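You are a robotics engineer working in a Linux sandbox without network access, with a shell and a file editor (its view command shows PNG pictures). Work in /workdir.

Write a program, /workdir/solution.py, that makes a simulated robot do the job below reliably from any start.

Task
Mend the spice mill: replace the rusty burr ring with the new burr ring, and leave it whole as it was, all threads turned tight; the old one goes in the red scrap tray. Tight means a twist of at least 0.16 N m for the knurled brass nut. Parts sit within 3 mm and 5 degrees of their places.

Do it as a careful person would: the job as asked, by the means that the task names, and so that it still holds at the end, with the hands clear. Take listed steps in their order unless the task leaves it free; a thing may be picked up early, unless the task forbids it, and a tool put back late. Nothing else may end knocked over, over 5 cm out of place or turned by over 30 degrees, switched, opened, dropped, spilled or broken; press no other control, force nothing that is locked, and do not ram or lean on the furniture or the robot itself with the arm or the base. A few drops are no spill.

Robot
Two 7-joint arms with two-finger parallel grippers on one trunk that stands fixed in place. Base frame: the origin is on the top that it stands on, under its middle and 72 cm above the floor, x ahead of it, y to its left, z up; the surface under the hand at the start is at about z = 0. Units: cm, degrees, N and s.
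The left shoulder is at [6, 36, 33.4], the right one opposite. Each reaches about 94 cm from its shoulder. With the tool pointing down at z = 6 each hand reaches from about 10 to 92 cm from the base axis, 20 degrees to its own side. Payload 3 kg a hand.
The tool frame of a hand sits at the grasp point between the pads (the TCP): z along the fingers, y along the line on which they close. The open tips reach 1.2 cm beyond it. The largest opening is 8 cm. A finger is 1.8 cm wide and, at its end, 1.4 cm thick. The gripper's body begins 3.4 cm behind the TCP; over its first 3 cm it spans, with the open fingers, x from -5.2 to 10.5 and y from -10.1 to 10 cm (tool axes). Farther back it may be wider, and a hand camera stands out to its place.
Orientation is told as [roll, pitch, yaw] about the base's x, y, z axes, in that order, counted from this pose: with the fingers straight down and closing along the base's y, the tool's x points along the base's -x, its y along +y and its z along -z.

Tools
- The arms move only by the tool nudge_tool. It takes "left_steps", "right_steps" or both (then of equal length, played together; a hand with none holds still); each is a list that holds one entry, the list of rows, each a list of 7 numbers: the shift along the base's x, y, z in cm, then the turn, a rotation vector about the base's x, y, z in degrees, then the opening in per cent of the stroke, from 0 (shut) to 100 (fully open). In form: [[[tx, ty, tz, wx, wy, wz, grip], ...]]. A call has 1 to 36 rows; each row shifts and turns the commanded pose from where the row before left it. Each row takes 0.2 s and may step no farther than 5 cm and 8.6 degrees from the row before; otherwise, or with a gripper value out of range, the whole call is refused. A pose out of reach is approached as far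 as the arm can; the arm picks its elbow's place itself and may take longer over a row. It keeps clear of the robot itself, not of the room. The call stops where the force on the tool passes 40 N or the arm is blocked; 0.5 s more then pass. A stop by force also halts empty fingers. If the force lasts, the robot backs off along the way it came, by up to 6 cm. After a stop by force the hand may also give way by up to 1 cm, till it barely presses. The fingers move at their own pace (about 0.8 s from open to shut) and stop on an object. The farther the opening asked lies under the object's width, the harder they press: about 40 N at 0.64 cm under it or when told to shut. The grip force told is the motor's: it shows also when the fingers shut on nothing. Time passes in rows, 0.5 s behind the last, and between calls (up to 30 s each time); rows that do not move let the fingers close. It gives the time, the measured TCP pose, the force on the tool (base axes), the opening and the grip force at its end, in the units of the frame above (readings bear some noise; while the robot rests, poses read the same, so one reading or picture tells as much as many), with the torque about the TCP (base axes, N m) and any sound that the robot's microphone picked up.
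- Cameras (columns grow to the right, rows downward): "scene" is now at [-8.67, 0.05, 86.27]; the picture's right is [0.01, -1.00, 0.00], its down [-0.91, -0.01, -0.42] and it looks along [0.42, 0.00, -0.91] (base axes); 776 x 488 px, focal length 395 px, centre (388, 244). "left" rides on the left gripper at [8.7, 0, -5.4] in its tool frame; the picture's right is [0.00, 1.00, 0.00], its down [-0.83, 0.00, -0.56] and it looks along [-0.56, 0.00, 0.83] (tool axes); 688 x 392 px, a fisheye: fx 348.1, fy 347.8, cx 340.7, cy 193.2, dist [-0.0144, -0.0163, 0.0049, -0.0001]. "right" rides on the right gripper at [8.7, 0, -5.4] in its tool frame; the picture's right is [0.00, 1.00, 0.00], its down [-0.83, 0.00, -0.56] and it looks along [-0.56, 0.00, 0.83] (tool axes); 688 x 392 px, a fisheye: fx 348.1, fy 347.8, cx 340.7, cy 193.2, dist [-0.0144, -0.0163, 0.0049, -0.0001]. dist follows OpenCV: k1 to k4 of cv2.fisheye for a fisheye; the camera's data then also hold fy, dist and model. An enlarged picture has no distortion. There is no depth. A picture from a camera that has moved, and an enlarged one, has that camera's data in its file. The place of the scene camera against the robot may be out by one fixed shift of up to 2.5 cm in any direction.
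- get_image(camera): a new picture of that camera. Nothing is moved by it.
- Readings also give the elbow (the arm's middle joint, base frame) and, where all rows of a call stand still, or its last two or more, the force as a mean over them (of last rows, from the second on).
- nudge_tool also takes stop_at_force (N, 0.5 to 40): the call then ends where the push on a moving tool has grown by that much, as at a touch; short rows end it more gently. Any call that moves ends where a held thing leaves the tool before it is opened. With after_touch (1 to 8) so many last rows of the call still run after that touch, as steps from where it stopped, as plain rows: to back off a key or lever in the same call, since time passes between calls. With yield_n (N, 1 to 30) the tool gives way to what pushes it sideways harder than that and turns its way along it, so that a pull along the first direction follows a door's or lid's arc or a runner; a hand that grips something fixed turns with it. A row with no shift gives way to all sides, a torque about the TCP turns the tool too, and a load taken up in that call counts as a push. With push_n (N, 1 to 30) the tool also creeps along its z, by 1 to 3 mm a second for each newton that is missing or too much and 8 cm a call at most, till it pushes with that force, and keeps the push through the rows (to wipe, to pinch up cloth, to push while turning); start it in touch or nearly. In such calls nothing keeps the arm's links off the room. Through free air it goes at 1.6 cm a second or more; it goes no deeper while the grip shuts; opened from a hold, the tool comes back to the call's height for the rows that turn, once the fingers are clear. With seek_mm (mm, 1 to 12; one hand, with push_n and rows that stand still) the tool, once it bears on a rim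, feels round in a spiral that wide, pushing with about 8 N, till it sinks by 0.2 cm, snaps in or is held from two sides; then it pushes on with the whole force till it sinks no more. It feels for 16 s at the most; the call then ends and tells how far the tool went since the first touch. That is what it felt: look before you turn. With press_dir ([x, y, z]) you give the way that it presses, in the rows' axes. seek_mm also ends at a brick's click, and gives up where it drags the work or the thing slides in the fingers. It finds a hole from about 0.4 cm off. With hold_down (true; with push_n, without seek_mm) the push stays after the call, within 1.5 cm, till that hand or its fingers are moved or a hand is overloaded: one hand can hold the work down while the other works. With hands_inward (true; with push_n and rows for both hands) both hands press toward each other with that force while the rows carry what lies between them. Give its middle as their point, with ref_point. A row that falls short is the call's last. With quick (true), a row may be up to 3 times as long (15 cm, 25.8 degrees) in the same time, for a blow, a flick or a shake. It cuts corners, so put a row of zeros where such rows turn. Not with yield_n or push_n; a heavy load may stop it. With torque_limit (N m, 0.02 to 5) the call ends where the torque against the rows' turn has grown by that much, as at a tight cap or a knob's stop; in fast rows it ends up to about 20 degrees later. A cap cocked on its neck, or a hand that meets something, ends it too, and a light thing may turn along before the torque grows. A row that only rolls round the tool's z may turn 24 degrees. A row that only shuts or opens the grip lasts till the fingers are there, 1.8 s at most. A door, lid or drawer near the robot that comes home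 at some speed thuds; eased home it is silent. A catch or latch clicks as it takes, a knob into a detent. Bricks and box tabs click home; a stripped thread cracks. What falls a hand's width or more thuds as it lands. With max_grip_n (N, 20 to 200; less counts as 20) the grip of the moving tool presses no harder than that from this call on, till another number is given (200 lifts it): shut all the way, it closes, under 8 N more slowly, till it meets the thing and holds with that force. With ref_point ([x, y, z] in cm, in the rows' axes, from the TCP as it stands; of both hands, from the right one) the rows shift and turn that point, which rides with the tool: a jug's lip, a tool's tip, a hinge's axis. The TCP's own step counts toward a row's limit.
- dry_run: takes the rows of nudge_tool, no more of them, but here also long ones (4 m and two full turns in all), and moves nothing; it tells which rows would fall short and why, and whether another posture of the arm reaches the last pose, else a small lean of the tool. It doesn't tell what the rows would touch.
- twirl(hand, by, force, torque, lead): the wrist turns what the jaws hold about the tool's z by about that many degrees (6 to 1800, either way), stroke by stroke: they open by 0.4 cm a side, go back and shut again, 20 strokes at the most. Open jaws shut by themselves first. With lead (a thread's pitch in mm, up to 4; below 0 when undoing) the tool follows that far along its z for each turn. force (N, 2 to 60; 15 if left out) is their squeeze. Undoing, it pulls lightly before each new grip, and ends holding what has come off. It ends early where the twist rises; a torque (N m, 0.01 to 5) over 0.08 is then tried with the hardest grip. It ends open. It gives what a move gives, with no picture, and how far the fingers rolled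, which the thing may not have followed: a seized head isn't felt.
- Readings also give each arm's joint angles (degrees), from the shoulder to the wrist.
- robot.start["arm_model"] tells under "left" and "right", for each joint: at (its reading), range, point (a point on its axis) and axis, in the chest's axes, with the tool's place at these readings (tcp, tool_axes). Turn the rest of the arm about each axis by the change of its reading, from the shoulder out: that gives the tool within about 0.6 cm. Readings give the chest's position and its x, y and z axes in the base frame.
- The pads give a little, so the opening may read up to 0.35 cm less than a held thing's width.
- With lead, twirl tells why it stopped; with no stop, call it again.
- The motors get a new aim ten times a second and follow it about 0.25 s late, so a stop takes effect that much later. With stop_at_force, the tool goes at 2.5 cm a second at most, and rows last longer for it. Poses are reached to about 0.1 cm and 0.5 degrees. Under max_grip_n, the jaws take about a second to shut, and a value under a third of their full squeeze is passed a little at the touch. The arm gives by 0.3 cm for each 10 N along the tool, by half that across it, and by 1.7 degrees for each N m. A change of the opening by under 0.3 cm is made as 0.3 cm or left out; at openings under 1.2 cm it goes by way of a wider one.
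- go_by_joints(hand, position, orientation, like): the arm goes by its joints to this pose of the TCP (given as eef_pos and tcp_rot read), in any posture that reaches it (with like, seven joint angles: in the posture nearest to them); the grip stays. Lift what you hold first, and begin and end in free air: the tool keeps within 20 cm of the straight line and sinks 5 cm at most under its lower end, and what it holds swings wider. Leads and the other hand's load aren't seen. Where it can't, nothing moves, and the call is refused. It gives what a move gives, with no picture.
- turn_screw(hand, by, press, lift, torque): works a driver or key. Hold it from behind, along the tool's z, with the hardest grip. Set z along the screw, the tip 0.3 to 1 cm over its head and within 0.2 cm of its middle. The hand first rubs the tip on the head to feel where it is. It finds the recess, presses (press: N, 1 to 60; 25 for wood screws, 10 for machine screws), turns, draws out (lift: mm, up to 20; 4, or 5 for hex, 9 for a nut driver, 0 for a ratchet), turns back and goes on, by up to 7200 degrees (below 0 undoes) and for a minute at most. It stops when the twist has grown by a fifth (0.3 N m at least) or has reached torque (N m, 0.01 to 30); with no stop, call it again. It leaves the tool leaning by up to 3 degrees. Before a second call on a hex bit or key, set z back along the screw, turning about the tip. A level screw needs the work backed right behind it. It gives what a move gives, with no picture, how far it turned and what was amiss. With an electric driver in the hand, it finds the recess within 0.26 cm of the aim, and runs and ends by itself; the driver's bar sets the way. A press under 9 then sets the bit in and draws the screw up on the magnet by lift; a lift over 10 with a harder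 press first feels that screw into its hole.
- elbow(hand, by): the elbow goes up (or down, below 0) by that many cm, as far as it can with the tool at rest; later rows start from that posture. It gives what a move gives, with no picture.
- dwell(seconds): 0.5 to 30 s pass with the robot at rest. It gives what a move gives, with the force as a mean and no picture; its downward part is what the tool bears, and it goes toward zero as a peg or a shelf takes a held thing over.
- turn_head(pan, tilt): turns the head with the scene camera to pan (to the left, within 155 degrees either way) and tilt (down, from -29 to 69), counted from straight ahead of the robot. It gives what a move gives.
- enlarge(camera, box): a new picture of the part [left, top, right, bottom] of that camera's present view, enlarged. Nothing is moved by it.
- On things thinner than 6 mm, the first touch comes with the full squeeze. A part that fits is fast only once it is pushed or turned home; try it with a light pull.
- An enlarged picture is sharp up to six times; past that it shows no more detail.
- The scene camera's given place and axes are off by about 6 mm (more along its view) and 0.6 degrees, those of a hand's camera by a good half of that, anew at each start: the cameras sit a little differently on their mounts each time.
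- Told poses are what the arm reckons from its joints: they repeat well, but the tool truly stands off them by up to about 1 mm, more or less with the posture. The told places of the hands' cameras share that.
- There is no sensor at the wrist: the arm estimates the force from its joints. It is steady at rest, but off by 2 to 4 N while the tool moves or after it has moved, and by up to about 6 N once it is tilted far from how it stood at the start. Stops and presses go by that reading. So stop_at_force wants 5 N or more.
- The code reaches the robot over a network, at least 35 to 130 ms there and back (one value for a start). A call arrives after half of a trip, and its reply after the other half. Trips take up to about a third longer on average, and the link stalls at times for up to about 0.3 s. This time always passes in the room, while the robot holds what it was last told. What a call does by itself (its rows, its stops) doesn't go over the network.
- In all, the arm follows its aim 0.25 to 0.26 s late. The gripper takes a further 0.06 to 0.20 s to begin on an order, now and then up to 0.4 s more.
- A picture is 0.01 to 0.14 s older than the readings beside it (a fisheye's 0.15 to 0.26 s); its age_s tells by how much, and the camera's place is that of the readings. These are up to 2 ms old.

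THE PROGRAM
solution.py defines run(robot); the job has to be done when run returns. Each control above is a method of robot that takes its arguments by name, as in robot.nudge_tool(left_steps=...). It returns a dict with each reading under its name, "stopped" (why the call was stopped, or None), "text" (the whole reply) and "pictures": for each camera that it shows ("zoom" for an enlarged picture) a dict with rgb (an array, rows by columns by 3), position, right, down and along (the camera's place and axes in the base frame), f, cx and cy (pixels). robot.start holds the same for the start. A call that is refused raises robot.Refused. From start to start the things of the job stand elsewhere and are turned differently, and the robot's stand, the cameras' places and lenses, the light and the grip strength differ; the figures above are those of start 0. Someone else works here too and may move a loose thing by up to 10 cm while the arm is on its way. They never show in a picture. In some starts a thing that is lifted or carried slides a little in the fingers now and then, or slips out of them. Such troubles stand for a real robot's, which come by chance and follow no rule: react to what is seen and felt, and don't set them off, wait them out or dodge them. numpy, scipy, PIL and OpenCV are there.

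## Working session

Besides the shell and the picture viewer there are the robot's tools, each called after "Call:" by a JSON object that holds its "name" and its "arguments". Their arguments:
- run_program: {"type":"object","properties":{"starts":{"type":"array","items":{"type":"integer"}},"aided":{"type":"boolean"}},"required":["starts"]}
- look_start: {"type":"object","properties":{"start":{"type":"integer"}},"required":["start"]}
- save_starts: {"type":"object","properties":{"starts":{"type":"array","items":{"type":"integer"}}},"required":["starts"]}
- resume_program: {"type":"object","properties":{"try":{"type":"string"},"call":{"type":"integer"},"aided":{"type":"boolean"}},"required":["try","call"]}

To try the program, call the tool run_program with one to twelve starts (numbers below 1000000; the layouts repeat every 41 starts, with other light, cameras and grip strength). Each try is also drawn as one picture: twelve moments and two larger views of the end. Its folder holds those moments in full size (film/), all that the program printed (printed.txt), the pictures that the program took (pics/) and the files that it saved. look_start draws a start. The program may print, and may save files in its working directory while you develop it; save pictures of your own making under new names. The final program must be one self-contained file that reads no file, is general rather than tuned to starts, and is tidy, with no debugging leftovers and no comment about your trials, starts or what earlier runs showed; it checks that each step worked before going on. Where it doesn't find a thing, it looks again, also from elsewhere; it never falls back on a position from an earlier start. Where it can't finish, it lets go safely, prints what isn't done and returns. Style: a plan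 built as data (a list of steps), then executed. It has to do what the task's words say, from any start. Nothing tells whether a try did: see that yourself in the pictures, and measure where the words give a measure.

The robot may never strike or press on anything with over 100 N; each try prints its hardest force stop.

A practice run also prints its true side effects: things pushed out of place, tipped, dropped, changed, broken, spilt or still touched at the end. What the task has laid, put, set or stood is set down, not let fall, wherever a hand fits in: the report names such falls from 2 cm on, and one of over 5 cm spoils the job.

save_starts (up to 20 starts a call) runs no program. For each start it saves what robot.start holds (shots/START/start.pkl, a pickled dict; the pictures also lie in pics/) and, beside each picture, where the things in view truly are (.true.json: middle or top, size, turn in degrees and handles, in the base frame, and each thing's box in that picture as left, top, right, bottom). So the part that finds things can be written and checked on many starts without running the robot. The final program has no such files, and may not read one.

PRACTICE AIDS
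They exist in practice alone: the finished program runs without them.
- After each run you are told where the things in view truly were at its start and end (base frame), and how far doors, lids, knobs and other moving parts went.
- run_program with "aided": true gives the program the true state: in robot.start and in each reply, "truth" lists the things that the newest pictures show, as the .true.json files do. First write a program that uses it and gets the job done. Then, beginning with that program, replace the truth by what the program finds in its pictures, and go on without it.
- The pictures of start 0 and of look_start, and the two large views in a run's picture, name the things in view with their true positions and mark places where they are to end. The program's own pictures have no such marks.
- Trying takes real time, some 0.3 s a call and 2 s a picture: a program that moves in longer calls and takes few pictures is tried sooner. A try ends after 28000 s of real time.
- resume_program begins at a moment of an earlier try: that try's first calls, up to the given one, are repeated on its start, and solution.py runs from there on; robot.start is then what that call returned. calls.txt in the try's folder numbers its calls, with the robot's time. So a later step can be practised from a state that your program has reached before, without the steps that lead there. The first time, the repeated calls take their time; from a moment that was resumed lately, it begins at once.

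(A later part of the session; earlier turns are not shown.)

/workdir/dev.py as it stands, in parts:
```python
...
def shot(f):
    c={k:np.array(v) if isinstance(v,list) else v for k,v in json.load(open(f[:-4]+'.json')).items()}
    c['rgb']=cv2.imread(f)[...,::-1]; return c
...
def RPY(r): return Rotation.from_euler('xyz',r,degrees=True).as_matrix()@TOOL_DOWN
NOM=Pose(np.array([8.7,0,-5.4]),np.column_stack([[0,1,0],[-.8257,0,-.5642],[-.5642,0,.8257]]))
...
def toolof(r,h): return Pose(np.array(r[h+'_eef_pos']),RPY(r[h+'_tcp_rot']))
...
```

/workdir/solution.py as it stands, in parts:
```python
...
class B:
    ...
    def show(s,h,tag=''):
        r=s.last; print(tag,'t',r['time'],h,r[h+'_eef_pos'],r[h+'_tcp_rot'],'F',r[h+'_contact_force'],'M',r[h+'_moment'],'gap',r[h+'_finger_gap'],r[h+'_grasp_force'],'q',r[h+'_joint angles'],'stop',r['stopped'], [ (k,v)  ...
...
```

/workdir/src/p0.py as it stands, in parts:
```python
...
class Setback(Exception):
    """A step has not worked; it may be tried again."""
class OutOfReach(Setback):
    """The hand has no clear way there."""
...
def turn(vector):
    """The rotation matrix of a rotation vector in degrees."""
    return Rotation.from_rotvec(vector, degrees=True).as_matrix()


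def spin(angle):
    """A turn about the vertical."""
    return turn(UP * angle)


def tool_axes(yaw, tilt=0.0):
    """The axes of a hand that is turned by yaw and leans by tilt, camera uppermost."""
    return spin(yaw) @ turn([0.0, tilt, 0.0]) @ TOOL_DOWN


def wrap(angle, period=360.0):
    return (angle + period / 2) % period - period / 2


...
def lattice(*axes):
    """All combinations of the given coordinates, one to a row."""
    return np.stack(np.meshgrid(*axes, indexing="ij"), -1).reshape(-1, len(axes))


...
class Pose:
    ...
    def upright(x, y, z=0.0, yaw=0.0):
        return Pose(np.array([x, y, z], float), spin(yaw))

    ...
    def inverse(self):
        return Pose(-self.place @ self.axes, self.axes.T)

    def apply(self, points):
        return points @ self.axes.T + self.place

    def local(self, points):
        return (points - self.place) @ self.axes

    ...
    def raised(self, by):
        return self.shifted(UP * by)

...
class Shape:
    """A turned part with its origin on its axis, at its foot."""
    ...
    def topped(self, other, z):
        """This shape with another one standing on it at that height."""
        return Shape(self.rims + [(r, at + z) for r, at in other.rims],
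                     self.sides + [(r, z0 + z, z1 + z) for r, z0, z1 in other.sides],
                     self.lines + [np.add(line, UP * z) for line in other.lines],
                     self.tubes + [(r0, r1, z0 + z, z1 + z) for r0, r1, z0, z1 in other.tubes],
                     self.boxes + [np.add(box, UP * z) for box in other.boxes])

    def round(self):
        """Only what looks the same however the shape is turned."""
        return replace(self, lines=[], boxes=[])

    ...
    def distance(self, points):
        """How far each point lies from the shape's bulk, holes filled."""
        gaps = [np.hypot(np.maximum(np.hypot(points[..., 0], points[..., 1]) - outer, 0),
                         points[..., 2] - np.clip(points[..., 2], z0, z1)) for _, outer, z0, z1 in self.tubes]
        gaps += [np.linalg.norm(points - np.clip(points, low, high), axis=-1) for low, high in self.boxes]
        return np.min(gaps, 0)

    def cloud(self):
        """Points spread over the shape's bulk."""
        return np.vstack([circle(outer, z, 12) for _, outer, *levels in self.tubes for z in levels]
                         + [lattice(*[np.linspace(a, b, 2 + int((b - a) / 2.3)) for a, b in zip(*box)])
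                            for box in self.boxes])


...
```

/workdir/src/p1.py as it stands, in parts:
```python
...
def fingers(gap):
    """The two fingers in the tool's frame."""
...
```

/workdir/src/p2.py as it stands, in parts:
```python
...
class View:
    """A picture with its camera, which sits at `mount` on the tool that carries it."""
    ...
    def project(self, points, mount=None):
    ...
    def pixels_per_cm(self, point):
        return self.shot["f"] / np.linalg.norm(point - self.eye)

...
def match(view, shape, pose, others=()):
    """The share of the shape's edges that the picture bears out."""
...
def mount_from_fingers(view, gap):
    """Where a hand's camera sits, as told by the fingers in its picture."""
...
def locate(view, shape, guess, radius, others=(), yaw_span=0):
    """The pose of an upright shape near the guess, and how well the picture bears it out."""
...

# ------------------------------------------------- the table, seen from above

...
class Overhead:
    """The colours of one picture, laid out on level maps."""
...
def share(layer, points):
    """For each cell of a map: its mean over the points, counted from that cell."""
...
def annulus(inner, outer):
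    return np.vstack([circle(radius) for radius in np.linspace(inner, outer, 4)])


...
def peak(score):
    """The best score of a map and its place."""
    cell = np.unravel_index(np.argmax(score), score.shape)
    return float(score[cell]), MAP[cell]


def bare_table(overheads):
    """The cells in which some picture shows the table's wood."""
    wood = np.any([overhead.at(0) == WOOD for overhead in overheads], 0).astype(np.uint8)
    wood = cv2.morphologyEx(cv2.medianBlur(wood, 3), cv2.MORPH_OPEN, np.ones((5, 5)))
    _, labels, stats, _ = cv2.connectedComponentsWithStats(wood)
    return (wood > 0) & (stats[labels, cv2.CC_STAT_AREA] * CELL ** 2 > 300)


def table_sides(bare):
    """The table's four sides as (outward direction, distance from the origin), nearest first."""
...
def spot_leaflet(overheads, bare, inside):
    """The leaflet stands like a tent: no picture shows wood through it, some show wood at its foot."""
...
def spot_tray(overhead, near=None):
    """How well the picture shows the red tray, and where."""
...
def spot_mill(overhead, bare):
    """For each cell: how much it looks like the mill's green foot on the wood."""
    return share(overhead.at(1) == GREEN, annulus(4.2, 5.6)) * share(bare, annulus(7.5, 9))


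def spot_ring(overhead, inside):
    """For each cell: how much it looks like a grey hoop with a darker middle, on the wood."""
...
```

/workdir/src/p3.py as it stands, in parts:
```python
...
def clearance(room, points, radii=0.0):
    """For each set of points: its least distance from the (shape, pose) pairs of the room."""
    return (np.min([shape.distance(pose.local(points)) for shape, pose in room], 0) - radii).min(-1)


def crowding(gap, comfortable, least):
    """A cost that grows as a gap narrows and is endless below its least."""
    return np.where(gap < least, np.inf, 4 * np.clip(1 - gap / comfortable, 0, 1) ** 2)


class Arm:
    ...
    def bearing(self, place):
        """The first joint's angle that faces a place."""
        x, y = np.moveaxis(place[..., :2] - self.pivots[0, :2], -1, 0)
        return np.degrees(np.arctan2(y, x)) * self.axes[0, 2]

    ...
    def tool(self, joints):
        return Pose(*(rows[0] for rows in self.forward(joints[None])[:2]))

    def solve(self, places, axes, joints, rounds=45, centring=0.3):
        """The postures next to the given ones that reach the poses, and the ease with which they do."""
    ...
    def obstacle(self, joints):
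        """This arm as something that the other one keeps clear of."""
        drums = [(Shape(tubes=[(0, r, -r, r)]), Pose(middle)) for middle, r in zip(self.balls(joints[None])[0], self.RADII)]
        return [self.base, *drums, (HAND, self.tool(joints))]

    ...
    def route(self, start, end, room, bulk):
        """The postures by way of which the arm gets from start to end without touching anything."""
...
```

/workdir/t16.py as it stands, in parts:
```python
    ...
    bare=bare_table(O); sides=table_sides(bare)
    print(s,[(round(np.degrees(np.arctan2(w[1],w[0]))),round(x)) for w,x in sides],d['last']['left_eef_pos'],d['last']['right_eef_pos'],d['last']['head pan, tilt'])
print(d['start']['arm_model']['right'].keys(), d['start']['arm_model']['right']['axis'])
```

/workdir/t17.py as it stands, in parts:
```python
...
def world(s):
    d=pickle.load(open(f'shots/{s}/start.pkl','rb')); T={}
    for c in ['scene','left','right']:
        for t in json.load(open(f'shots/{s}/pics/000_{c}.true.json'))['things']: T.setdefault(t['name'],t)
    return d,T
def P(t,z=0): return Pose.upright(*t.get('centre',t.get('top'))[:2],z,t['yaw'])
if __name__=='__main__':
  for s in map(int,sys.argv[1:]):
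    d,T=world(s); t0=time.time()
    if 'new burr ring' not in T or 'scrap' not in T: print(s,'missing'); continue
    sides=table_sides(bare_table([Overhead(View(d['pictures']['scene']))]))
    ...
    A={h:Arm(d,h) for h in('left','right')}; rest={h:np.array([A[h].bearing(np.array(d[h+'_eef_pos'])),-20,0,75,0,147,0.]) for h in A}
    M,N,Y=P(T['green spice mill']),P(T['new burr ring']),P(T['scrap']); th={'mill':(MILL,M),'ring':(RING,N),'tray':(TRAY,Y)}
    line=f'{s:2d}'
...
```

```bash
cd /workdir && cat > src/p4.py <<'E'

# ---------------------------------------------------------- cameras and hands

STROKE = 8.0    # the jaws' widest opening
TOUCH = 7.0     # the push at which a feeling move ends


class Link:
    """The robot and its latest readings."""

    def __init__(self, robot):
        self.robot, self.readings = robot, dict(robot.start)

    def call(self, control, **arguments):
        arguments = {key: np.asarray(value).tolist() for key, value in arguments.items()}
        try:
            reply = getattr(self.robot, control)(**arguments)
        except self.robot.Refused as refusal:
            raise OutOfReach(f"{control} was refused: {refusal}") from refusal
        self.readings.update(reply)
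        return reply


class Camera:
    """The scene camera, and what the hands' cameras share with it."""

    pose, mount = ORIGIN, None

    def __init__(self, link, name):
        self.link, self.name = link, name
        self.latest = View(link.readings["pictures"][name], self.pose)

    def picture(self):
        self.link.call("dwell", seconds=0.5)
        self.latest = View(self.link.call("get_image", camera=self.name)["pictures"][self.name], self.pose, self.mount)
        return self.latest

    def close_up(self, point, radius):
        """An enlarged picture of what lies within that radius of a point."""
        frame = View(self.latest.shot, self.pose, self.mount)
        half = np.clip(radius * frame.pixels_per_cm(point), 45, frame.size.min() / 2 - 1)
        middle = np.clip(frame.project(point), half, frame.size - half)
        self.link.call("dwell", seconds=0.5)
        reply = self.link.call("enlarge", camera=self.name, box=np.r_[middle - half, middle + half].astype(int))
        return View(reply["pictures"]["zoom"], self.pose, self.mount)

    def blinds(self):
        """The (shape, pose) pairs that always stand in this camera's view."""
        return []


class Hand(Camera):
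    """A gripper with its arm, its camera and the part that it holds."""

    def __init__(self, link, name):
        super().__init__(link, name)
        self.arm, self.mount, self.opening = Arm(link.readings, name), self.latest.mount, self.gap
        self.home = np.array([self.arm.bearing(self.pose.place), -20, 0, 75, 0, 147, 0])
        self.load = self.hold = None    # the part held, and its pose in the tool's frame
        self.hover = None               # the height from which the hand has come down

    def reading(self, name):
        return np.array(self.link.readings[f"{self.name}_{name}"], float)

    @property
    def pose(self):
        return Pose(self.reading("eef_pos"),
                    Rotation.from_euler("xyz", self.reading("tcp_rot"), degrees=True).as_matrix() @ TOOL_DOWN)

    @property
    def joints(self):
        return self.reading("joint angles")

    @property
    def gap(self):
        return float(self.reading("finger_gap"))

    @property
    def held(self):
        """The pose of the load."""
        return self.pose @ self.hold

    def blinds(self):
        return [(fingers(self.gap), self.pose)] + ([(self.load.shape, self.held)] if self.load else [])

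    def bulk(self):
        """Points on the hand and its load, in the tool's frame."""
        return np.vstack([HAND.cloud(), self.hold.apply(self.load.shape.cloud())]) if self.load else HAND.cloud()

    def do(self, control, **arguments):
        """Runs a control and returns why it stopped, if it did."""
        stopped = self.link.call(control, **arguments)["stopped"]
        if self.load and self.gap < self.load.width - 0.6:
            raise self.lose()
        return stopped

    def lose(self):
        part, self.load = self.load, None
        part.pose, part.astray = self.held, True
        return Setback(f"the {part.name} has slipped out of the fingers")

    def rows(self, step, count, **options):
        return self.do("nudge_tool", **{f"{self.name}_steps": [[[*step, 100 * self.opening / STROKE]] * count]}, **options)

    def jaws(self, opening):
        self.opening = min(opening, STROKE)
        self.rows(np.zeros(6), 1)

    def release(self):
        part, self.load = self.load, None
        part.pose = self.held
        self.jaws(part.width + PLAY)

    def move(self, goal, pace=2.0, **options):
        """Takes the TCP straight to the goal, by `pace` cm a row, and returns why it stopped, if it did."""
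        here = self.pose
        step = np.r_[goal.place - here.place, Rotation.from_matrix(goal.axes @ here.axes.T).as_rotvec(degrees=True)]
        count = min(36, 1 + int(max(np.linalg.norm(step[:3]) / pace, np.linalg.norm(step[3:]) / 4)))
        return self.rows(step / count, count, **options)

    def feel(self, goal, pace=0.5):
        """Moves towards the goal and tells whether something was in the way."""
        return bool(self.move(goal, pace, stop_at_force=TOUCH))

    def rise(self):
        """Goes straight back up to the height from which the hand came down."""
        if self.hover is not None:
            if self.move(self.pose.raised(self.hover - self.pose.place[2]), 1.5):
                raise Setback("the hand is held back on its way up")
            self.hover = None

    def swing(self, posture, goal=None):
        """Goes straight to a posture by the joints; `goal` is the TCP's exact pose there."""
        legs = 1 + int(np.abs(posture - self.joints)[:6].max() / 70)
        for left, joints in zip(range(legs, 0, -1), np.linspace(self.joints, posture, legs + 1)[1:]):
            pose = goal if goal and left == 1 else self.arm.tool(joints)
            stopped = self.do("go_by_joints", hand=self.name, position=pose.place, like=joints,
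                              orientation=Rotation.from_matrix(pose.axes @ TOOL_DOWN).as_euler("xyz", degrees=True))
            if stopped:
                raise OutOfReach(f"the {self.name} arm was {stopped}")
E
cat > src/p5.py <<'E'

# -------------------------------------------------------------------- the job

PLAY = 1.9          # by this much the jaws open wider than a part
SURE = 0.42         # the share of its edges at which a part counts as seen
PITCH_MM = 1.0      # of the nut's thread
TIGHT = 0.26        # N m; well above the 0.16 asked for, well below what strips the thread
ATTEMPTS = 6


def grips(height, tilts, yaws):
    """Poses of the TCP on a part's axis, in the part's frame."""
    return [Pose(UP * height, tool_axes(yaw, tilt)) for tilt in tilts for yaw in yaws]


@dataclass(eq=False)
class Part:
    name: str
    shape: Shape
    level: float            # the height of its foot in the mill
    entry: float            # how far above that level its close fit begins
    width: float            # between the jaws
    grips: list             # those that suit the work on the mill
    handles: list = None    # more grips, good for carrying only
    period: int = 0         # the turn after which it looks the same; 0 if it is round
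    pose: Pose = None       # where it stands, when off the mill
    astray: bool = False    # it is not where it was last seen


def make_parts():
    around = np.arange(0, 360, 30)
    # The shaft stands too tall for a hand that comes from above, so a ring is taken at a slant,
    # with one of its lugs in the camera's sight.
    ring = dict(shape=RING, level=9.0, entry=1.0, width=4.12, period=180,
                grips=grips(2.5, [45], lattice([90, 270], np.arange(-37.5, 38, 15)).sum(1)),
                handles=grips(2.4, [-28, -14, 0, 22, 45], np.arange(7.5, 360, 15)))
    return [Part("rusty ring", **ring), Part("new ring", **ring),
            Part("hopper", HOPPER, 9.0, 1.0, 5.73, grips(5.3, [0], around)),
            Part("crank", CRANK, 14.8, 1.4, 2.52, grips(1.4, [0], np.arange(-24, 25, 12)), period=360),
            Part("nut", NUT, 16.2, 1.2, 2.62, grips(1.4, [0], around))]


def apart(a, b):
    """The level distance between two poses."""
    return np.hypot(*(a.place - b.place)[:2])


class Job:
    """What is known about the things on the table, and the steps of the work."""

    def __init__(self, robot):
        self.link = Link(robot)
        self.scene = Camera(self.link, "scene")
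        self.hands = [Hand(self.link, name) for name in ("left", "right")]
        self.parts = {part.name: part for part in make_parts()}
        self.stack = [part for name, part in self.parts.items() if name != "new ring"]
        self.worker = self.mill = self.tray = self.leaflet = self.bare = None
        self.walls, self.barred = [], []

    # ---- what stands where

    def mill_shape(self):
        shape = MILL
        for part in self.stack:
            shape = shape.topped(part.shape, part.level) if part.shape is not RING else shape
        return shape

    def where(self, part):
        return self.mill.raised(part.level) if part in self.stack else part.pose

    def holder(self, part):
        return next((hand for hand in self.hands if hand.load is part), None)

    def loose(self):
        """The parts that stand about."""
        return [part for part in self.parts.values()
                if part.pose and not (part in self.stack or part.astray or self.holder(part))]

    def things(self):
        things = {part.name: (part.shape, part.pose) for part in self.loose()}
        things.update(mill=(self.mill_shape().topped(Shape(tubes=[(0, 1.4, 0, 8.3)]), 9), self.mill),
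                      tray=(TRAY, self.tray), leaflet=(LEAFLET, self.leaflet))
        return {name: thing for name, thing in things.items() if thing[1]}

    def other(self, hand):
        return next(other for other in self.hands if other is not hand)

    def fixtures(self, hand):
        return [*MAST, *self.walls, *self.other(hand).arm.obstacle(self.other(hand).home)]

    # ---- ways

    def landings(self, hand, goals, *near):
        """The costs and postures of coming down on the goals; the hand may come close to what `near` names."""
        things = self.things()
        costs, postures = hand.arm.landings(
            goals, self.fixtures(hand) + [thing for name, thing in things.items() if name not in near],
            [TABLE] + [thing for name, thing in things.items() if name in near], hand.bulk())
        for barred_hand, posture in self.barred:
            costs[np.abs(postures - posture).max(1) < 12] += 20 * (barred_hand is hand)
        return costs, postures

    def travel(self, hand, posture, goal=None):
        hand.rise()
        room = [TABLE, *self.fixtures(hand), *self.things().values()]
        *stops, last = hand.arm.route(hand.joints, posture, room, hand.bulk())
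        for stop in stops:
            hand.swing(stop)
        hand.swing(last, goal)

    def go_home(self, hand):
        if np.abs(hand.joints - hand.home).max() > 5:
            self.travel(hand, hand.home)

    def approach(self, hand, goals, *near, extra=0):
        """Takes the hand above the handiest of the goals and returns that one's index."""
        costs, postures = self.landings(hand, goals, *near)
        costs = costs + extra + np.abs(postures - hand.joints).max(1) / 200
        best = int(np.argmin(costs))
        if np.isinf(costs[best]):
            raise OutOfReach(f"the {hand.name} hand cannot get at the {near[0]}")
        self.go_home(self.other(hand))
        try:
            self.travel(hand, postures[best], goals[best].raised(LIFT))
        except OutOfReach:
            self.barred.append((hand, postures[best]))
            raise
        hand.hover = hand.pose.place[2]
        return best

    def pick_costs(self, hand, part, choices, pose=None):
        goals = [(pose or self.where(part)) @ grip for grip in choices]
        return self.landings(hand, goals, "mill" if part in self.stack else part.name)[0]

    def seats(self, part):
        """The poses in which a part fits the mill."""
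        return [self.mill @ Pose(UP * part.level, spin(yaw)) for yaw in range(0, 360, part.period or 30)]

    def seat_costs(self, hand, part):
        """For each of a part's grips: the cost of bringing it to the mill so."""
        if not part.period:
            return np.full(len(part.grips), self.landings(hand, [seat @ part.grips[0] for seat in self.seats(part)], "mill")[0].min())
        return np.min([self.landings(hand, [seat @ grip for grip in part.grips], "mill")[0] for seat in self.seats(part)], 0)

    def tray_places(self):
        return [self.tray @ Pose(UP * TRAY_FLOOR, spin(yaw)) for yaw in range(0, 360, 20)]

    def tray_costs(self, hand, choices):
        """For each grip: the cost of bringing a ring to the tray so."""
        costs = {}
        for grip in choices:
            tilt = round(grip.axes[2, 0], 2)
            if tilt not in costs:
                costs[tilt] = self.landings(hand, [place @ grip for place in self.tray_places()], "tray")[0].min()
        return np.array([costs[round(grip.axes[2, 0], 2)] for grip in choices])

    # ---- looking

    def overview(self):
        """Pictures from above by all three cameras."""
        for hand in self.hands:
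            self.go_home(hand)
        return [(camera, Overhead(camera.picture())) for camera in (*self.hands, self.scene)]

    def confirm(self, shape, leads, yaw_span):
        """The pose of a shape, from close-ups of the places in which the cameras seem to show it."""
        for camera, (score, place) in leads:
            if score > 0.2:
                view = camera.close_up(place + UP * shape.tubes[-1][3] / 2, 12)
                pose, quality = locate(view, shape, Pose(place), 3.5, camera.blinds(), yaw_span)
                if quality > SURE:
                    return pose
        return None

    def survey(self):
        for hand in self.hands:
            hand.jaws(STROKE)
            if self.bare is None:
                hand.swing(hand.home)
                hand.mount = mount_from_fingers(hand.picture(), hand.gap)
        sights = self.overview()
        overheads = [overhead for _, overhead in sights]
        bare = bare_table(overheads)
        self.bare = bare if self.bare is None else bare | self.bare
        if not self.bare.any():
            self.look_elsewhere("the table")
        sides = table_sides(self.bare)
        self.walls = [(WALL, Pose(way * (reach + 8 * (abs(way @ sides[0][0]) < 0.5)),
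                                  spin(np.degrees(np.arctan2(way[1], way[0]))))) for way, reach in sides[1:]]
        inside = np.all([MAP @ way < reach + 1 for way, reach in sides], 0)
        ring = self.parts["new ring"]
        self.leaflet = self.leaflet or spot_leaflet(overheads, self.bare, inside)
        score, tray = max(map(spot_tray, overheads), key=lambda found: found[0])
        self.tray = self.tray or (tray if score > 0.3 else None)
        self.mill = self.mill or self.confirm(
            self.mill_shape(), [(camera, peak(spot_mill(overhead, self.bare))) for camera, overhead in sights], 180)
        ring.pose = ring.pose or self.confirm(
            RING, [(camera, peak(spot_ring(overhead, inside))) for camera, overhead in sights], 90)
        for name, pose in (("leaflet", self.leaflet), ("tray", self.tray), ("mill", self.mill), (ring.name, ring.pose)):
            if not pose:
                self.look_elsewhere(f"the {name}")

    def look_elsewhere(self, missing):
        """Gives all cameras another outlook for the next try."""
        pan, tilt = self.link.readings["head pan, tilt"]
        self.link.call("turn_head", pan=-np.sign(pan) * 10 + pan / 2, tilt=60)
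        for hand in self.hands:
            hand.home = hand.home + [-20 * np.sign(hand.home[0]), 8, 0, 0, 0, -8, 0]
        raise Setback(f"{missing} is not in sight")

    def hunt(self, shape, pose, yaw_span):
        """Looks from high up for something that is no longer where it was."""
        for camera, _ in self.overview():
            view = camera.close_up(pose.place, 18)
            found, quality = locate(view, shape, pose, 15, camera.blinds(), yaw_span)
            if quality > SURE:
                return found
        return None

    def sight(self, hand, shape, pose, yaw_span, name):
        """Finds a thing under the hand; if it has been moved, by looking round and then from high up."""
        middle, size = pose.apply(UP * shape.tubes[-1][3] / 2), shape.tubes[0][1] + 3.5
        found, quality = locate(hand.close_up(middle, size), shape, pose, 3, hand.blinds(), yaw_span)
        if quality < SURE:
            found, quality = locate(hand.picture(), shape, pose, 13, hand.blinds(), yaw_span)
        if quality < SURE:
            found = self.hunt(shape, pose, yaw_span)
        if not found:
            raise Setback(f"the {name} is not in sight")
        return found

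    def check_mill(self, hand):
        """Makes sure that the mill still stands where it was measured."""
        seen = self.sight(hand, self.mill_shape(), self.mill, 0, "mill")
        if apart(seen, self.mill) > 0.3:
            self.mill = seen
            self.measure_mill()
            raise Setback("the mill has been moved")

    def measure_mill(self):
        """Fits the mill and the camera's mount to pictures from all round."""
        hand, shape = self.worker, self.mill_shape()
        goals = [self.mill @ grip for grip in grips(15, [0], range(0, 360, 30))]
        self.approach(hand, goals, "mill")
        self.mill = self.sight(hand, shape, self.mill, 20, "mill")
        goals = [self.mill @ grip for grip in grips(15, [0], range(0, 360, 30))]
        self.approach(hand, goals, "mill")
        place, posture, views = hand.pose.place, hand.joints, []
        room = [*self.fixtures(hand), *self.things().values()]
        for roll in sorted((75, -5, -85, -165), reverse=bool(posture[6] > -45)):
            posture = np.r_[posture[:6], roll]
            goal = Pose(place, tool_axes(hand.arm.tool(posture).yaw))
            if clearance(room, goal.apply(hand.bulk())) > 2:
                self.travel(hand, posture, goal)
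                views.append(hand.close_up(self.mill.apply(UP * 11), 8))
        if len(views) < 2:
            raise Setback("the mill cannot be seen from enough sides")
        for reach in (0.3, 0.1):
            self.mill, hand.mount = fit(views, shape, self.mill, (1, 1, 0, 0, 0, 3), (), (0.2,) * 3 + (0.4,) * 3, reach)
        if np.mean([match(view, shape, self.mill) for view in views]) < SURE:
            raise Setback("the mill does not look as it should")

    def check_hold(self, hand):
        """Measures how the load sits in the fingers."""
        part, held = hand.load, hand.held
        view, others = hand.close_up(hand.pose.place, part.width / 2 + 1.3), hand.blinds()[:1]
        yaw = 8 if part.period else 0
        level, _ = fit([view], part.shape, held, (0.3, 0.3, 0.3, 0, 0, yaw), others, reach=0.3)
        leaning, _ = fit([view], part.shape, level, (0.2, 0.2, 0.2, 5, 5, yaw), others, reach=0.2)
        seen = leaning if (level.inverse() @ leaning).lean > 2.5 else level
        if match(view, part.shape, seen, others) < 0.3:
            raise Setback(f"the {part.name} does not sit in the fingers as it should")
        hand.hold = hand.pose.inverse() @ seen

    # ---- handling

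    def pick(self, hand, part, choices, extra=0):
        """Takes a part by the handiest of these grips and lifts it."""
        on_mill = part in self.stack
        hand.jaws(part.width + PLAY)
        for _ in range(3):
            believed = self.where(part)
            grip = choices[self.approach(hand, [believed @ grip for grip in choices],
                                         "mill" if on_mill else part.name, extra=extra)]
            if on_mill:
                self.check_mill(hand)
                break
            seen = self.sight(hand, part.shape, believed, part.period / 2, part.name)
            turned = wrap(seen.yaw - believed.yaw, part.period or 360)
            part.pose = Pose(seen.place * [1, 1, 0], spin(believed.yaw + turned))
            if apart(seen, believed) < 0.6 and abs(turned) < 6 and hand.hover is not None:
                break
        else:
            raise Setback(f"the {part.name} is not where it was seen")
        pose = self.where(part)
        if hand.feel((pose @ grip).raised(0.8)):
            raise Setback(f"something is in the way to the {part.name}")
        view = hand.close_up(pose.apply(grip.place), part.width / 2 + 1.3)
        others = hand.blinds() + [(MILL, self.mill)]
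        seen, _ = fit([view], part.shape, pose, (0.3, 0.3, 0.1, 0, 0, 3 if part.period else 0), others, reach=0.3)
        if match(view, part.shape, seen, others) < 0.25:
            raise Setback(f"the {part.name} is not between the fingers")
        if not on_mill:
            pose = Pose(seen.place * [1, 1, 0], seen.axes)
        hand.feel(pose @ grip, 0.25)
        hand.jaws(0)
        if abs(hand.gap - part.width) > 0.3:
            raise Setback(f"the jaws have not closed on the {part.name}")
        if on_mill:
            if part.name == "nut":
                self.unscrew(hand)
            self.stack.remove(part)
        hand.load, hand.hold = part, grip.inverse()
        hand.rise()
        self.check_hold(hand)

    def unscrew(self, hand):
        for _ in range(4):
            stopped = hand.do("twirl", hand=hand.name, by=-1080, force=20, lead=-PITCH_MM)
            if stopped and "come off" in stopped:
                return hand.jaws(0)
        raise Setback("the nut does not come off")

    def set_down(self, hand, target):
        """Lowers the load on to the target, lets go and rises."""
        goal = target @ hand.hold.inverse()
        if hand.feel(goal.raised(1)):
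            raise Setback(f"something is in the way of the {hand.load.name}")
        hand.feel(goal.raised(-0.4), 0.2)
        part = hand.load
        if abs(hand.held.place[2] - target.place[2]) > 0.6:
            raise Setback(f"the {part.name} does not come to rest where it should")
        hand.release()
        part.pose = Pose.upright(*part.pose.place[:2], target.place[2], target.yaw)
        hand.rise()

    def spots(self, hands):
        """Bare places on the table that suit these hands, the most promising first."""
        roomy = share(self.bare, np.vstack([annulus(1, 7), annulus(7, 9)])) > 0.97
        places = MAP[::6, ::6][roomy[::6, ::6]]
        costs = np.linalg.norm(places - self.mill.place, axis=1) / 15
        for hand in hands:
            costs += (np.maximum(np.abs(np.linalg.norm(places - hand.arm.base[1].place, axis=1) - 52) - 12, 0) / 5) ** 2
        for name, (shape, pose) in self.things().items():
            costs += crowding(shape.distance(pose.local(places + UP)), 22 if name in ("new ring", "tray") else 13, 7)
        while np.isfinite(costs).any():
            place = places[np.argmin(costs)]
            costs[np.linalg.norm(places - place, axis=1) < 5] = np.inf
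            yield place

    def park(self, hand, taker=None, choices=()):
        """Sets the load down on the table, where the taker can have it by one of these grips."""
        part, best = hand.load, (np.inf, None, None)
        for tried, place in zip(range(25), self.spots({hand, taker or hand})):
            targets = [Pose(place, spin(yaw)) for yaw in range(0, 360, 30)]
            costs = self.landings(hand, [target @ hand.hold.inverse() for target in targets], part.name)[0]
            extra = np.min([taker.arm and self.landings(taker, [target @ grip for target in targets], part.name)[0]
                            for grip in choices], 0) if taker and np.isfinite(costs).any() else 0
            best = min(best, ((costs + extra).min(), targets, extra), key=lambda option: option[0])
            if best[0] < 0.8 + 0.3 * tried:
                break
        _, targets, extra = best
        if not targets:
            raise OutOfReach(f"there is no place for the {part.name}")
        target = targets[self.approach(hand, [target @ hand.hold.inverse() for target in targets], "table", extra=extra)]
        self.check_hold(hand)
        self.bare = self.bare & (np.linalg.norm(MAP - target.place, axis=-1) > 1.5)
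        self.set_down(hand, target)

    def fetch(self, part, hands, choices, onward):
        """Has one of the hands take the part by a grip with which it can go on; `onward` gives their costs."""
        options = [(hand, onward(hand)) for hand in hands]
        totals = [(self.pick_costs(hand, part, choices) + extra).min() for hand, extra in options]
        if min(totals) > 6:
            raise OutOfReach(f"no hand can take the {part.name} on from where it lies")
        hand, extra = options[int(np.argmin(totals))]
        self.pick(hand, part, choices, extra)

    def insert(self, hand, seat):
        """Lowers the load into its seat, feeling for the fit."""
        part = hand.load
        if hand.feel((seat @ hand.hold.inverse()).raised(part.entry + 1.2)):
            raise Setback(f"the {part.name} does not pass the shaft")
        self.check_hold(hand)
        sunk = 0.85 if part.name == "nut" else 0.25
        for twist in (0, 2.5, -2.5, 5, -5):
            goal = seat @ Pose(np.zeros(3), spin(twist * bool(part.period))) @ hand.hold.inverse()
            hand.feel(goal.raised(part.entry + 0.3))
            hand.feel(goal.raised(-0.4), 0.2)
            if hand.held.place[2] - seat.place[2] > sunk:
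                hand.rows(np.zeros(6), 3, push_n=8, seek_mm=3, press_dir=-UP)
            if hand.held.place[2] - seat.place[2] < sunk:
                return
        raise Setback(f"the {part.name} does not go home")

    def tighten(self, hand):
        for _ in range(4):
            stopped = hand.do("twirl", hand=hand.name, by=1080, force=20, lead=PITCH_MM, torque=TIGHT)
            if stopped and "twist" in stopped:
                return
        raise Setback("the nut does not draw tight")

    # ---- the steps

    def choose_worker(self):
        """Picks the arm that works on the mill, and measures the mill with its camera."""
        def effort(hand):
            return sum(self.seat_costs(hand, self.parts[name]).min() for name in ("new ring", "hopper", "crank", "nut"))
        self.worker = min(self.hands, key=effort)
        self.measure_mill()

    def take_off(self, name):
        part = self.parts[name]
        if part in self.stack:
            self.pick(self.worker, part, part.grips)
        if self.holder(part):
            self.park(self.worker)

    def scrap(self, name):
        part = self.parts[name]
        if part in self.stack:
            self.pick(self.worker, part, part.grips)
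        hand = self.holder(part)
        if hand and self.tray_costs(hand, [hand.hold.inverse()]).min() > 4:
            taker = min(self.hands, key=lambda hand: self.tray_costs(hand, part.handles).min())
            self.park(hand, taker, grips(2.4, [0], range(0, 360, 90)))
        if not self.holder(part):
            self.fetch(part, self.hands, part.handles, lambda hand: self.tray_costs(hand, part.handles))
        hand = self.holder(part)
        places = self.tray_places()
        place = places[self.approach(hand, [place @ hand.hold.inverse() for place in places], "tray")]
        score, tray = spot_tray(Overhead(hand.picture()), self.tray.place)
        self.check_hold(hand)
        self.set_down(hand, Pose(tray.place + UP * TRAY_FLOOR, place.axes))
        self.tray = tray

    def put_on(self, name):
        part, hand = self.parts[name], self.worker
        if part not in self.stack:
            if not self.holder(part):
                onward = self.seat_costs(hand, part)
                try:
                    self.fetch(part, [hand], part.grips, lambda _: onward)
                except OutOfReach:
                    self.fetch(part, self.hands, part.handles or part.grips, lambda _: 0)
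                    self.park(self.holder(part), hand, [part.grips[i] for i in np.argsort(onward)[:3]])
                    self.fetch(part, [hand], part.grips, lambda _: onward)
            seats = self.seats(part)
            seat = seats[self.approach(hand, [seat @ hand.hold.inverse() for seat in seats], "mill")]
            self.check_hold(hand)
            self.check_mill(hand)
            self.insert(hand, seat)
            self.stack.append(part)
            if name == "nut":
                hand.load = None
                self.tighten(hand)
                hand.jaws(part.width + PLAY)
            else:
                hand.release()
            hand.rise()
        self.check_mill(hand)

    def withdraw(self):
        for hand in self.hands:
            self.go_home(hand)

    # ---- trouble

    def back_off(self):
        """After a setback: an empty hand opens, and a hand that has come down goes up again."""
        for hand in self.hands:
            if hand.hover is not None:
                if not hand.load:
                    hand.jaws(max(hand.gap, 2.6) + PLAY)
                hand.rise()


PLAN = [
    ("find the mill, the new ring and the tray", Job.survey),
    ("measure the mill", Job.choose_worker),
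    ("unscrew the nut", Job.take_off, "nut"),
    ("take off the crank", Job.take_off, "crank"),
    ("take off the hopper", Job.take_off, "hopper"),
    ("put the rusty ring in the scrap tray", Job.scrap, "rusty ring"),
    ("put the new ring in the mill", Job.put_on, "new ring"),
    ("put the hopper back", Job.put_on, "hopper"),
    ("put the crank back", Job.put_on, "crank"),
    ("screw the nut tight", Job.put_on, "nut"),
    ("take the hands away", Job.withdraw),
]


def attempt(job, title, action, *arguments):
    """Runs a step until it has worked, and tells whether it has."""
    for _ in range(ATTEMPTS):
        try:
            job.back_off()
            action(job, *arguments)
            return True
        except Setback as setback:
            print(f"{title}: {setback}")
    return False


def run(robot):
    job = Job(robot)
    for done, step in enumerate(PLAN):
        if not attempt(job, *step):
            print("Not done:", "; ".join(title for title, *_ in PLAN[done:]))
            return
    print("The mill is mended.")
E
cat > harness.py <<'E'


# ======================= development harness (not part of the final program)
import pickle as _pk, time as _tm, io as _io, os as _os, sys as _sys, traceback as _tb
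np.set_printoptions(precision=2, suppress=True, linewidth=200)
_G = globals(); _S = dict(calls=0, depth=0, truth={}, views=[])
class _P(_pk.Pickler):
    def persistent_id(s, o):
        if isinstance(o, type) and _G.get(o.__name__) is o and o.__module__ == Job.__module__: return o.__name__
        if o is _S.get('robot'): return '#robot'
        for n in ('RING', 'HOPPER', 'CRANK', 'NUT', 'MILL'):
            if o is _G[n]: return n
    def reducer_override(s, o):
        if _G.get(type(o).__name__) is type(o) and type(o).__module__ == Job.__module__ and not isinstance(o, type):
            d = dict(o.__dict__)
            if type(o) is View: d['tone'] = None
            return object.__new__, (type(o),), d
        return NotImplemented
class _U(_pk.Unpickler):
    def persistent_load(s, n): return _S.get('robot') if n == '#robot' else _G[n]
def _dump(o, f):
    with open(f, 'wb') as h: _P(h).dump(o)
def _log(*a):
    with open('log.txt', 'a') as f: print(*a, file=f)
def _fp(p): return '(%.2f %.2f %.2f|%.1f^%.1f)' % (*p.place, p.yaw, min(p.lean, 180 - p.lean)) if isinstance(p, Pose) else str(p)
_call = Link.call
def _logged(self, control, **a):
    before = _tm.process_time() - _S.get('cpu', _tm.process_time())
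    try: r = _call(self, control, **a)
    except Setback as e: _log('  REFUSED', e); raise
    finally: _S['calls'] += control != 'dry_run'
    _S['cpu'] = _tm.process_time()
    for t in r.get('truth') or []: _S['truth'][t['name']] = t
    h = a.get('hand') or ('left' if 'left_steps' in a else 'right' if 'right_steps' in a else None)
    if h and control != 'dry_run':
        opt = {k: v for k, v in a.items() if k in ('stop_at_force', 'seek_mm', 'by', 'push_n', 'yield_n')}
        ex = [l for l in r['text'].split('\n') if not l.startswith(('left_', 'right_', 'chest', 'head pan', 'time', 'truth'))]
        _log('  #%d t%.0f' % (_S['calls'], r['time']), 'cpu%.1f' % before if before > 1 else '', control[:5], h[0], opt or '', r[h + '_eef_pos'], r[h + '_tcp_rot'], 'F', r[h + '_contact_force'], 'gap', r[h + '_finger_gap'],
             ('q %s d%.0f' % (np.round(r[h + '_joint angles']).astype(int), np.abs(r[h + '_joint angles'] - a['like']).max())) if 'like' in a else '', ' | '.join(ex)[:260])
    elif control in ('enlarge', 'get_image'): _log('  #%d' % _S['calls'], control, a['camera'])
    return r
Link.call = _logged
def _wrapf(name, show):
    f = _G[name]
    def g(*a, **k):
        _S['depth'] += 1
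        try: r = f(*a, **k)
        finally: _S['depth'] -= 1
        if not _S['depth']: _log('     ', name, show(a, r))
        return r
    _G[name] = g
_wrapf('locate', lambda a, r: '%s r%s -> %s q %.2f' % (_fp(a[2]), a[3], _fp(r[0]), r[1]))
_wrapf('fit', lambda a, r: '%s -> %s' % (_fp(a[2]), _fp(r[0])))
_wrapf('match', lambda a, r: '%.2f' % r)
_wrapf('spot_tray', lambda a, r: '%.2f %s' % (r[0], _fp(r[1])))
_wrapf('mount_from_fingers', lambda a, r: r.place)
def _wrapm(cls, name):
    f = getattr(cls, name)
    def g(self, *a, **k):
        _log('>', name, *[getattr(x, 'name', _fp(x) if isinstance(x, Pose) else x if isinstance(x, str) else '') for x in a])
        r = f(self, *a, **k)
        if name == 'check_hold': _log('      hold: tcp in part', (lambda g: '%s tilt %.1f' % (_fp(g), np.degrees(np.arcsin(g.axes[2, 0]))))(a[0].hold.inverse()))
        return r
    setattr(cls, name, g)
for _n in ('pick', 'park', 'set_down', 'insert', 'check_hold', 'check_mill', 'measure_mill', 'hunt', 'fetch', 'back_off', 'approach'):
    if hasattr(Job, _n): _wrapm(Job, _n)
def _keep(name):
    f = getattr(Camera, name)
    def g(self, *a, **k):
        v = f(self, *a, **k)
        with open('views.pkl', 'ab') as h: _pk.dump(dict(call=_S['calls'], cam=self.name, tool=(v.tool.place, v.tool.axes), mount=(v.mount.place, v.mount.axes), shot={k: x for k, x in v.shot.items() if k != 'rgb'}, gap=getattr(self, 'gap', 0), truth=dict(_S['truth'])), h)
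        return v
    setattr(Camera, name, g)
_keep('picture'); _keep('close_up')
def _truth():
    _log('   truth', *['%s %s %s%s;' % (n[:9], t.get('centre', t.get('top')), t['yaw'], '^%s' % t['tilt'] if t.get('tilt') else '') for n, t in _S['truth'].items()])
def run(robot):
    _S['robot'] = robot; first = 0
    if 'arm_model' in robot.start:
        job = Job(robot)
        for t in robot.start.get('truth') or []: _S['truth'][t['name']] = t
    else:
        with open(RESUME, 'rb') as h: job, first, _S['calls'] = _U(h).load()
        job.link.readings.update(robot.start)
    for done, step in list(enumerate(PLAN))[first:]:
        _dump((job, done, _S['calls']), 'step%d.pkl' % done); _log('==', done, step[0], 'calls', _S['calls']); _truth()
        if done >= STOP: return
        if done in HOOKS: HOOKS[done](job)
        try: ok = attempt(job, *step)
        except Exception: _log(_tb.format_exc()); raise
        if not ok:
            print('NOT DONE at', step[0])
            if 'give_up' in dir(Job): job.give_up()
            return
    _truth(); print('done', job.link.readings['time'])
_print = print
def print(*a, **k):
    _print(*a, **k)
    if 'file' not in k: _log('!!', *a)
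RESUME, STOP, HOOKS = None, 99, {}
E
cat > build.sh <<'E'
#!/bin/sh
# build.sh final | build.sh dev [extra python]
cd /workdir
if [ "$1" = final ]; then cat src/p*.py > solution.py; else cat src/p*.py harness.py > solution.py; echo "$2" >> solution.py; fi
python -c "import ast;ast.parse(open('solution.py').read())"; wc -l solution.py
E
chmod +x build.sh; ./build.sh dev
```

```text
1479 solution.py
```

```bash
cd /workdir && cat > mock.py <<'E'
exec(open('t17.py').read().split("if __name__")[0])
import traceback
class R:
    class Refused(Exception): pass
    def __init__(s,d):
        s.start=d; s.r={k:v for k,v in d.items()}; s.A={h:Arm(d,h) for h in('left','right')}; s.width=0; s.n=0; s.log=[]
    def put(s,h,q):
        T=s.A[h].tool(q); s.r[h+'_joint angles']=q; s.r[h+'_eef_pos']=T.place; s.r[h+'_tcp_rot']=Rotation.from_matrix(T.axes@TOOL_DOWN).as_euler('xyz',degrees=True); s.r['stopped']=None; return s.r
    def go_by_joints(s,hand,position,orientation,like):
        s.n+=1; q,e=s.A[hand].solve(np.array([position]),RPY(orientation)[None],np.array([like],float),10,0); return s.put(hand,q[0])
    def nudge_tool(s,left_steps=None,right_steps=None,**k):
        h='left' if left_steps else 'right'; rows=np.array((left_steps or right_steps)[0]); T=toolof(s.r,h)
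        assert np.linalg.norm(rows[0,:3])<5 and np.linalg.norm(rows[0,3:6])<8.6
        q,e=s.A[h].solve((T.place+rows[:,:3].sum(0))[None],(turn(rows[:,3:6].sum(0))@T.axes)[None],np.array([s.r[h+'_joint angles']],float),15,0)
        if not e[0]: s.log.append('SHORT')
        s.r[h+'_finger_gap']=max(rows[-1,6]*.08,s.width if rows[-1,6]==0 else 0); return s.put(h,q[0])
    def twirl(s,by,**k): return dict(s.r,stopped='come off twist')
    def dry_run(s,**k): return dict(s.r,text='every row is in reach',stopped=None)
Camera.picture=lambda s:None; Camera.close_up=lambda s,*a:None; Overhead0=Overhead
locate=lambda v,sh,p,*a,**k:(p,1.); fit=lambda v,sh,p,*a,**k:(p,NOM); match=lambda *a:1.
_pick=Job.pick
def pick(s,hand,part,choices,*a,**k):
    s.link.robot.width=part.width; _pick(s,hand,part,choices,*a,**k); g=hand.hold.inverse(); s.link.robot.log.append('%s:%s%s'%(hand.name[0],part.name[:3],('%d'%np.degrees(np.arcsin(g.axes[2,0]))) if 'ring' in part.name else ''))
Job.pick=pick
_sd=Job.set_down
def sd(s,hand,t): s.link.robot.log.append('(%d,%d)'%tuple(t.place[:2])); _sd(s,hand,t)
Job.set_down=sd
def trial(s,edit=None):
    global spot_tray,Overhead
    d,T=world(s); t0=time.time(); r=R(d); job=Job(r); Overhead=Overhead0
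    bare=bare_table([Overhead(View(d['pictures']['scene']))]); sides=table_sides(bare); Overhead=lambda *a:None
    job.walls=[(WALL,Pose(w*(x+(8 if abs(w@sides[0][0])<.5 else 0)),spin(np.degrees(np.arctan2(w[1],w[0]))))) for w,x in sides[1:]]
    job.mill,job.tray,job.leaflet=P(T['green spice mill']),P(T['scrap']),P(T['leaflet']); job.parts['new ring'].pose=P(T['new burr ring'])
    job.bare=np.all([MAP@w<x-1 for w,x in sides],0)
    for sh,p in [*job.things().values(),*MAST,*[h.arm.base for h in job.hands]]: job.bare&=sh.distance(p.local(MAP+UP*.5))>1.5
    spot_tray=lambda *a:(1,job.tray); job.sight_tray=lambda *a:job.tray
    if edit: edit(job)
    for h in job.hands: h.swing(h.home)
    ok=all(attempt(job,*st) for st in PLAN[1:])
    print(s,'OK' if ok else 'FAIL',' '.join(r.log),'swings',r.n,'%.0fs'%(time.time()-t0),flush=True)
if __name__=='__main__':
    for s in map(int,sys.argv[1:]):
        try: trial(s)
        except Exception: print(s,traceback.format_exc()[-700:])
E
export OMP_NUM_THREADS=1 OPENBLAS_NUM_THREADS=1; python mock.py 0 1 5 8
```

```text
0 OK r:nut (40,19) r:cra (37,4) r:hop (22,1) r:rus45 (38,-31) r:new45 r:hop r:cra r:nut swings 39 9s
1 OK r:nut (34,4) r:cra (40,-11) r:hop (34,25) r:rus45 (14,-12) r:new-28 (52,-11) r:new45 r:hop r:cra r:nut swings 46 11s
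put the new ring in the mill: the arm has no clear way
5 OK r:nut (37,10) r:cra (40,-2) r:hop (49,-20) r:rus44 (21,-12) r:new-28 (46,-35) r:new45 r:hop r:cra r:nut swings 42 26s
put the new ring in the mill: the arm has no clear way
8 OK l:nut (25,1) l:cra (37,7) l:hop (49,10) l:rus45 (34,-42) l:new45 (49,25) l:new45 l:hop l:cra l:nut swings 43 29s
```

```bash
cd /workdir && export OMP_NUM_THREADS=1 OPENBLAS_NUM_THREADS=1; nohup python mock.py $(seq 0 39) > mock.txt 2>&1 &
```

```text
(no output)
```

Call:
{"name": "run_program", "arguments": {"starts": [0,4,5,19], "aided": true}}

```text
start 0: the program ran to its end; ended at 667 s after 246 calls; force stops 0; side effects: none; picture: runs/019_start0/film.png
truly, at the start (base frame, cm): green spice mill middle [24.0, 16.0, 8.6], turned -154.0 degrees; new burr ring middle [28.0, -19.2, 1.1], turned -64.0 degrees; brass hopper middle [24.0, 16.0, 11.7], turned -154.0 degrees; steel crank middle [20.7, 14.4, 16.7], turned -154.0 degrees; knurled brass nut middle [24.0, 16.0, 17.1], turned -154.0 degrees; rusty burr ring middle [24.0, 16.0, 10.1], turned -154.0 degrees; scrap top [38.1, -31.4, 0.4], turned -90.0 degrees; leaflet middle [61.2, 9.8, 13.3], turned -105.0 degrees
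truly, at the end (base frame, cm): green spice mill middle [24.0, 16.0, 8.6], turned -154.0 degrees; new burr ring middle [24.1, 16.0, 10.1], turned -153.0 degrees; brass hopper middle [24.1, 16.0, 11.7], turned -157.0 degrees; steel crank middle [20.7, 14.4, 16.7], turned -154.0 degrees; knurled brass nut middle [24.0, 16.0, 17.1], turned -173.0 degrees; rusty burr ring middle [37.5, -32.0, 1.5], turned -131.0 degrees; scrap top [38.1, -31.4, 0.4], turned -90.0 degrees
done 666.8

start 4: the program ran to its end; ended at 589 s after 266 calls; force stops 0; side effects: none; picture: runs/019_start4/film.png
truly, at the start (base frame, cm): green spice mill middle [29.0, -22.2, 8.6], turned -24.0 degrees; new burr ring middle [50.1, -32.5, 1.1], turned -77.0 degrees; brass hopper middle [29.0, -22.2, 11.7], turned -24.0 degrees; steel crank middle [32.5, -23.7, 16.7], turned -24.0 degrees; knurled brass nut middle [29.0, -22.2, 17.1], turned -24.0 degrees; rusty burr ring middle [29.0, -22.2, 10.1], turned -24.0 degrees; scrap top [48.5, -48.8, 0.4], turned -50.0 degrees; leaflet middle [56.2, -1.8, 13.3], turned -52.0 degrees; red scrap tray middle [48.5, -48.8, 1.3], turned -50.0 degrees
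truly, at the end (base frame, cm): green spice mill middle [29.0, -22.2, 8.6], turned -23.0 degrees; new burr ring middle [29.1, -22.2, 10.1], turned 157.0 degrees; brass hopper middle [29.0, -22.2, 11.7], turned 37.0 degrees; steel crank middle [32.6, -23.7, 16.4], turned -23.0 degrees; knurled brass nut middle [25.1, -4.5, 1.0], turned -89.0 degrees; rusty burr ring middle [48.9, -48.5, 1.5], turned -171.0 degrees; scrap top [48.5, -48.8, 0.4], turned -50.0 degrees; leaflet middle [56.2, -1.8, 13.3], turned -52.0 degrees
screw the nut tight: the nut has slipped out of the fingers
screw the nut tight: no hand can take the nut on from where it lies
screw the nut tight: no hand can take the nut on from where it lies
screw the nut tight: no hand can take the nut on from where it lies
screw the nut tight: no hand can take the nut on from where it lies
screw the nut tight: no hand can take the nut on from where it lies
NOT DONE at screw the nut tight

start 5: the program ran to its end; ended at 484 s after 224 calls; force stops 0; side effects: none; picture: runs/019_start5/film.png
truly, at the start (base frame, cm): green spice mill middle [22.3, 17.9, 8.6], turned -120.0 degrees; new burr ring middle [1.1, 9.4, 1.1], turned 26.0 degrees; brass hopper middle [22.3, 17.9, 11.7], turned -120.0 degrees; steel crank middle [20.4, 14.7, 16.7], turned -120.0 degrees; knurled brass nut middle [22.3, 17.9, 17.1], turned -120.0 degrees; rusty burr ring middle [22.3, 17.9, 10.1], turned -120.0 degrees; scrap top [21.0, -12.1, 0.4], turned 101.0 degrees; leaflet middle [56.7, 20.9, 13.3], turned -78.0 degrees
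truly, at the end (base frame, cm): green spice mill middle [22.3, 17.9, 8.6], turned -120.0 degrees; new burr ring middle [46.2, -14.2, 1.1], turned -112.0 degrees; brass hopper middle [37.1, 22.0, 2.7], turned -149.0 degrees; steel crank middle [36.9, -3.8, 1.9], turned -149.0 degrees; knurled brass nut middle [37.1, 10.0, 1.0], turned -128.0 degrees; rusty burr ring middle [19.5, -12.0, 1.5], turned -61.0 degrees; scrap top [21.0, -12.1, 0.4], turned 101.0 degrees
put the new ring in the mill: the new ring has slipped out of the fingers
put the new ring in the mill: the new ring is not in sight
put the new ring in the mill: no hand can take the new ring on from where it lies
put the new ring in the mill: no hand can take the new ring on from where it lies
put the new ring in the mill: no hand can take the new ring on from where it lies
put the new ring in the mill: no hand can take the new ring on from where it lies
NOT DONE at put the new ring in the mill

start 19: the program ran to its end; ended at 881 s after 332 calls; force stops 0; side effects: none; picture: runs/019_start19/film.png
truly, at the start (base frame, cm): green spice mill middle [36.7, -33.2, 8.6], turned -62.0 degrees; new burr ring middle [23.8, -40.1, 1.1], turned -178.0 degrees; brass hopper middle [36.7, -33.2, 11.7], turned -62.0 degrees; steel crank middle [38.4, -36.5, 16.7], turned -62.0 degrees; knurled brass nut middle [36.7, -33.2, 17.1], turned -62.0 degrees; rusty burr ring middle [36.7, -33.2, 10.1], turned -62.0 degrees; scrap top [24.3, -61.2, 0.4], turned -68.0 degrees; leaflet middle [59.5, -17.4, 13.3], turned -83.0 degrees; red scrap tray middle [24.3, -61.2, 1.3], turned -68.0 degrees
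truly, at the end (base frame, cm): green spice mill middle [36.7, -33.2, 8.6], turned -62.0 degrees; new burr ring middle [36.7, -33.2, 10.1], turned -60.0 degrees; brass hopper middle [36.6, -33.2, 11.7], turned -117.0 degrees; steel crank middle [38.4, -36.5, 16.7], turned -63.0 degrees; knurled brass nut middle [36.7, -33.2, 17.1], turned -114.0 degrees; rusty burr ring middle [23.5, -61.4, 1.5], turned 169.0 degrees; scrap top [24.3, -61.2, 0.4], turned -68.0 degrees
measure the mill: the mill does not look as it should
put the new ring in the mill: go_by_joints was refused: it found no way there; nothing moved
done 881.3
```

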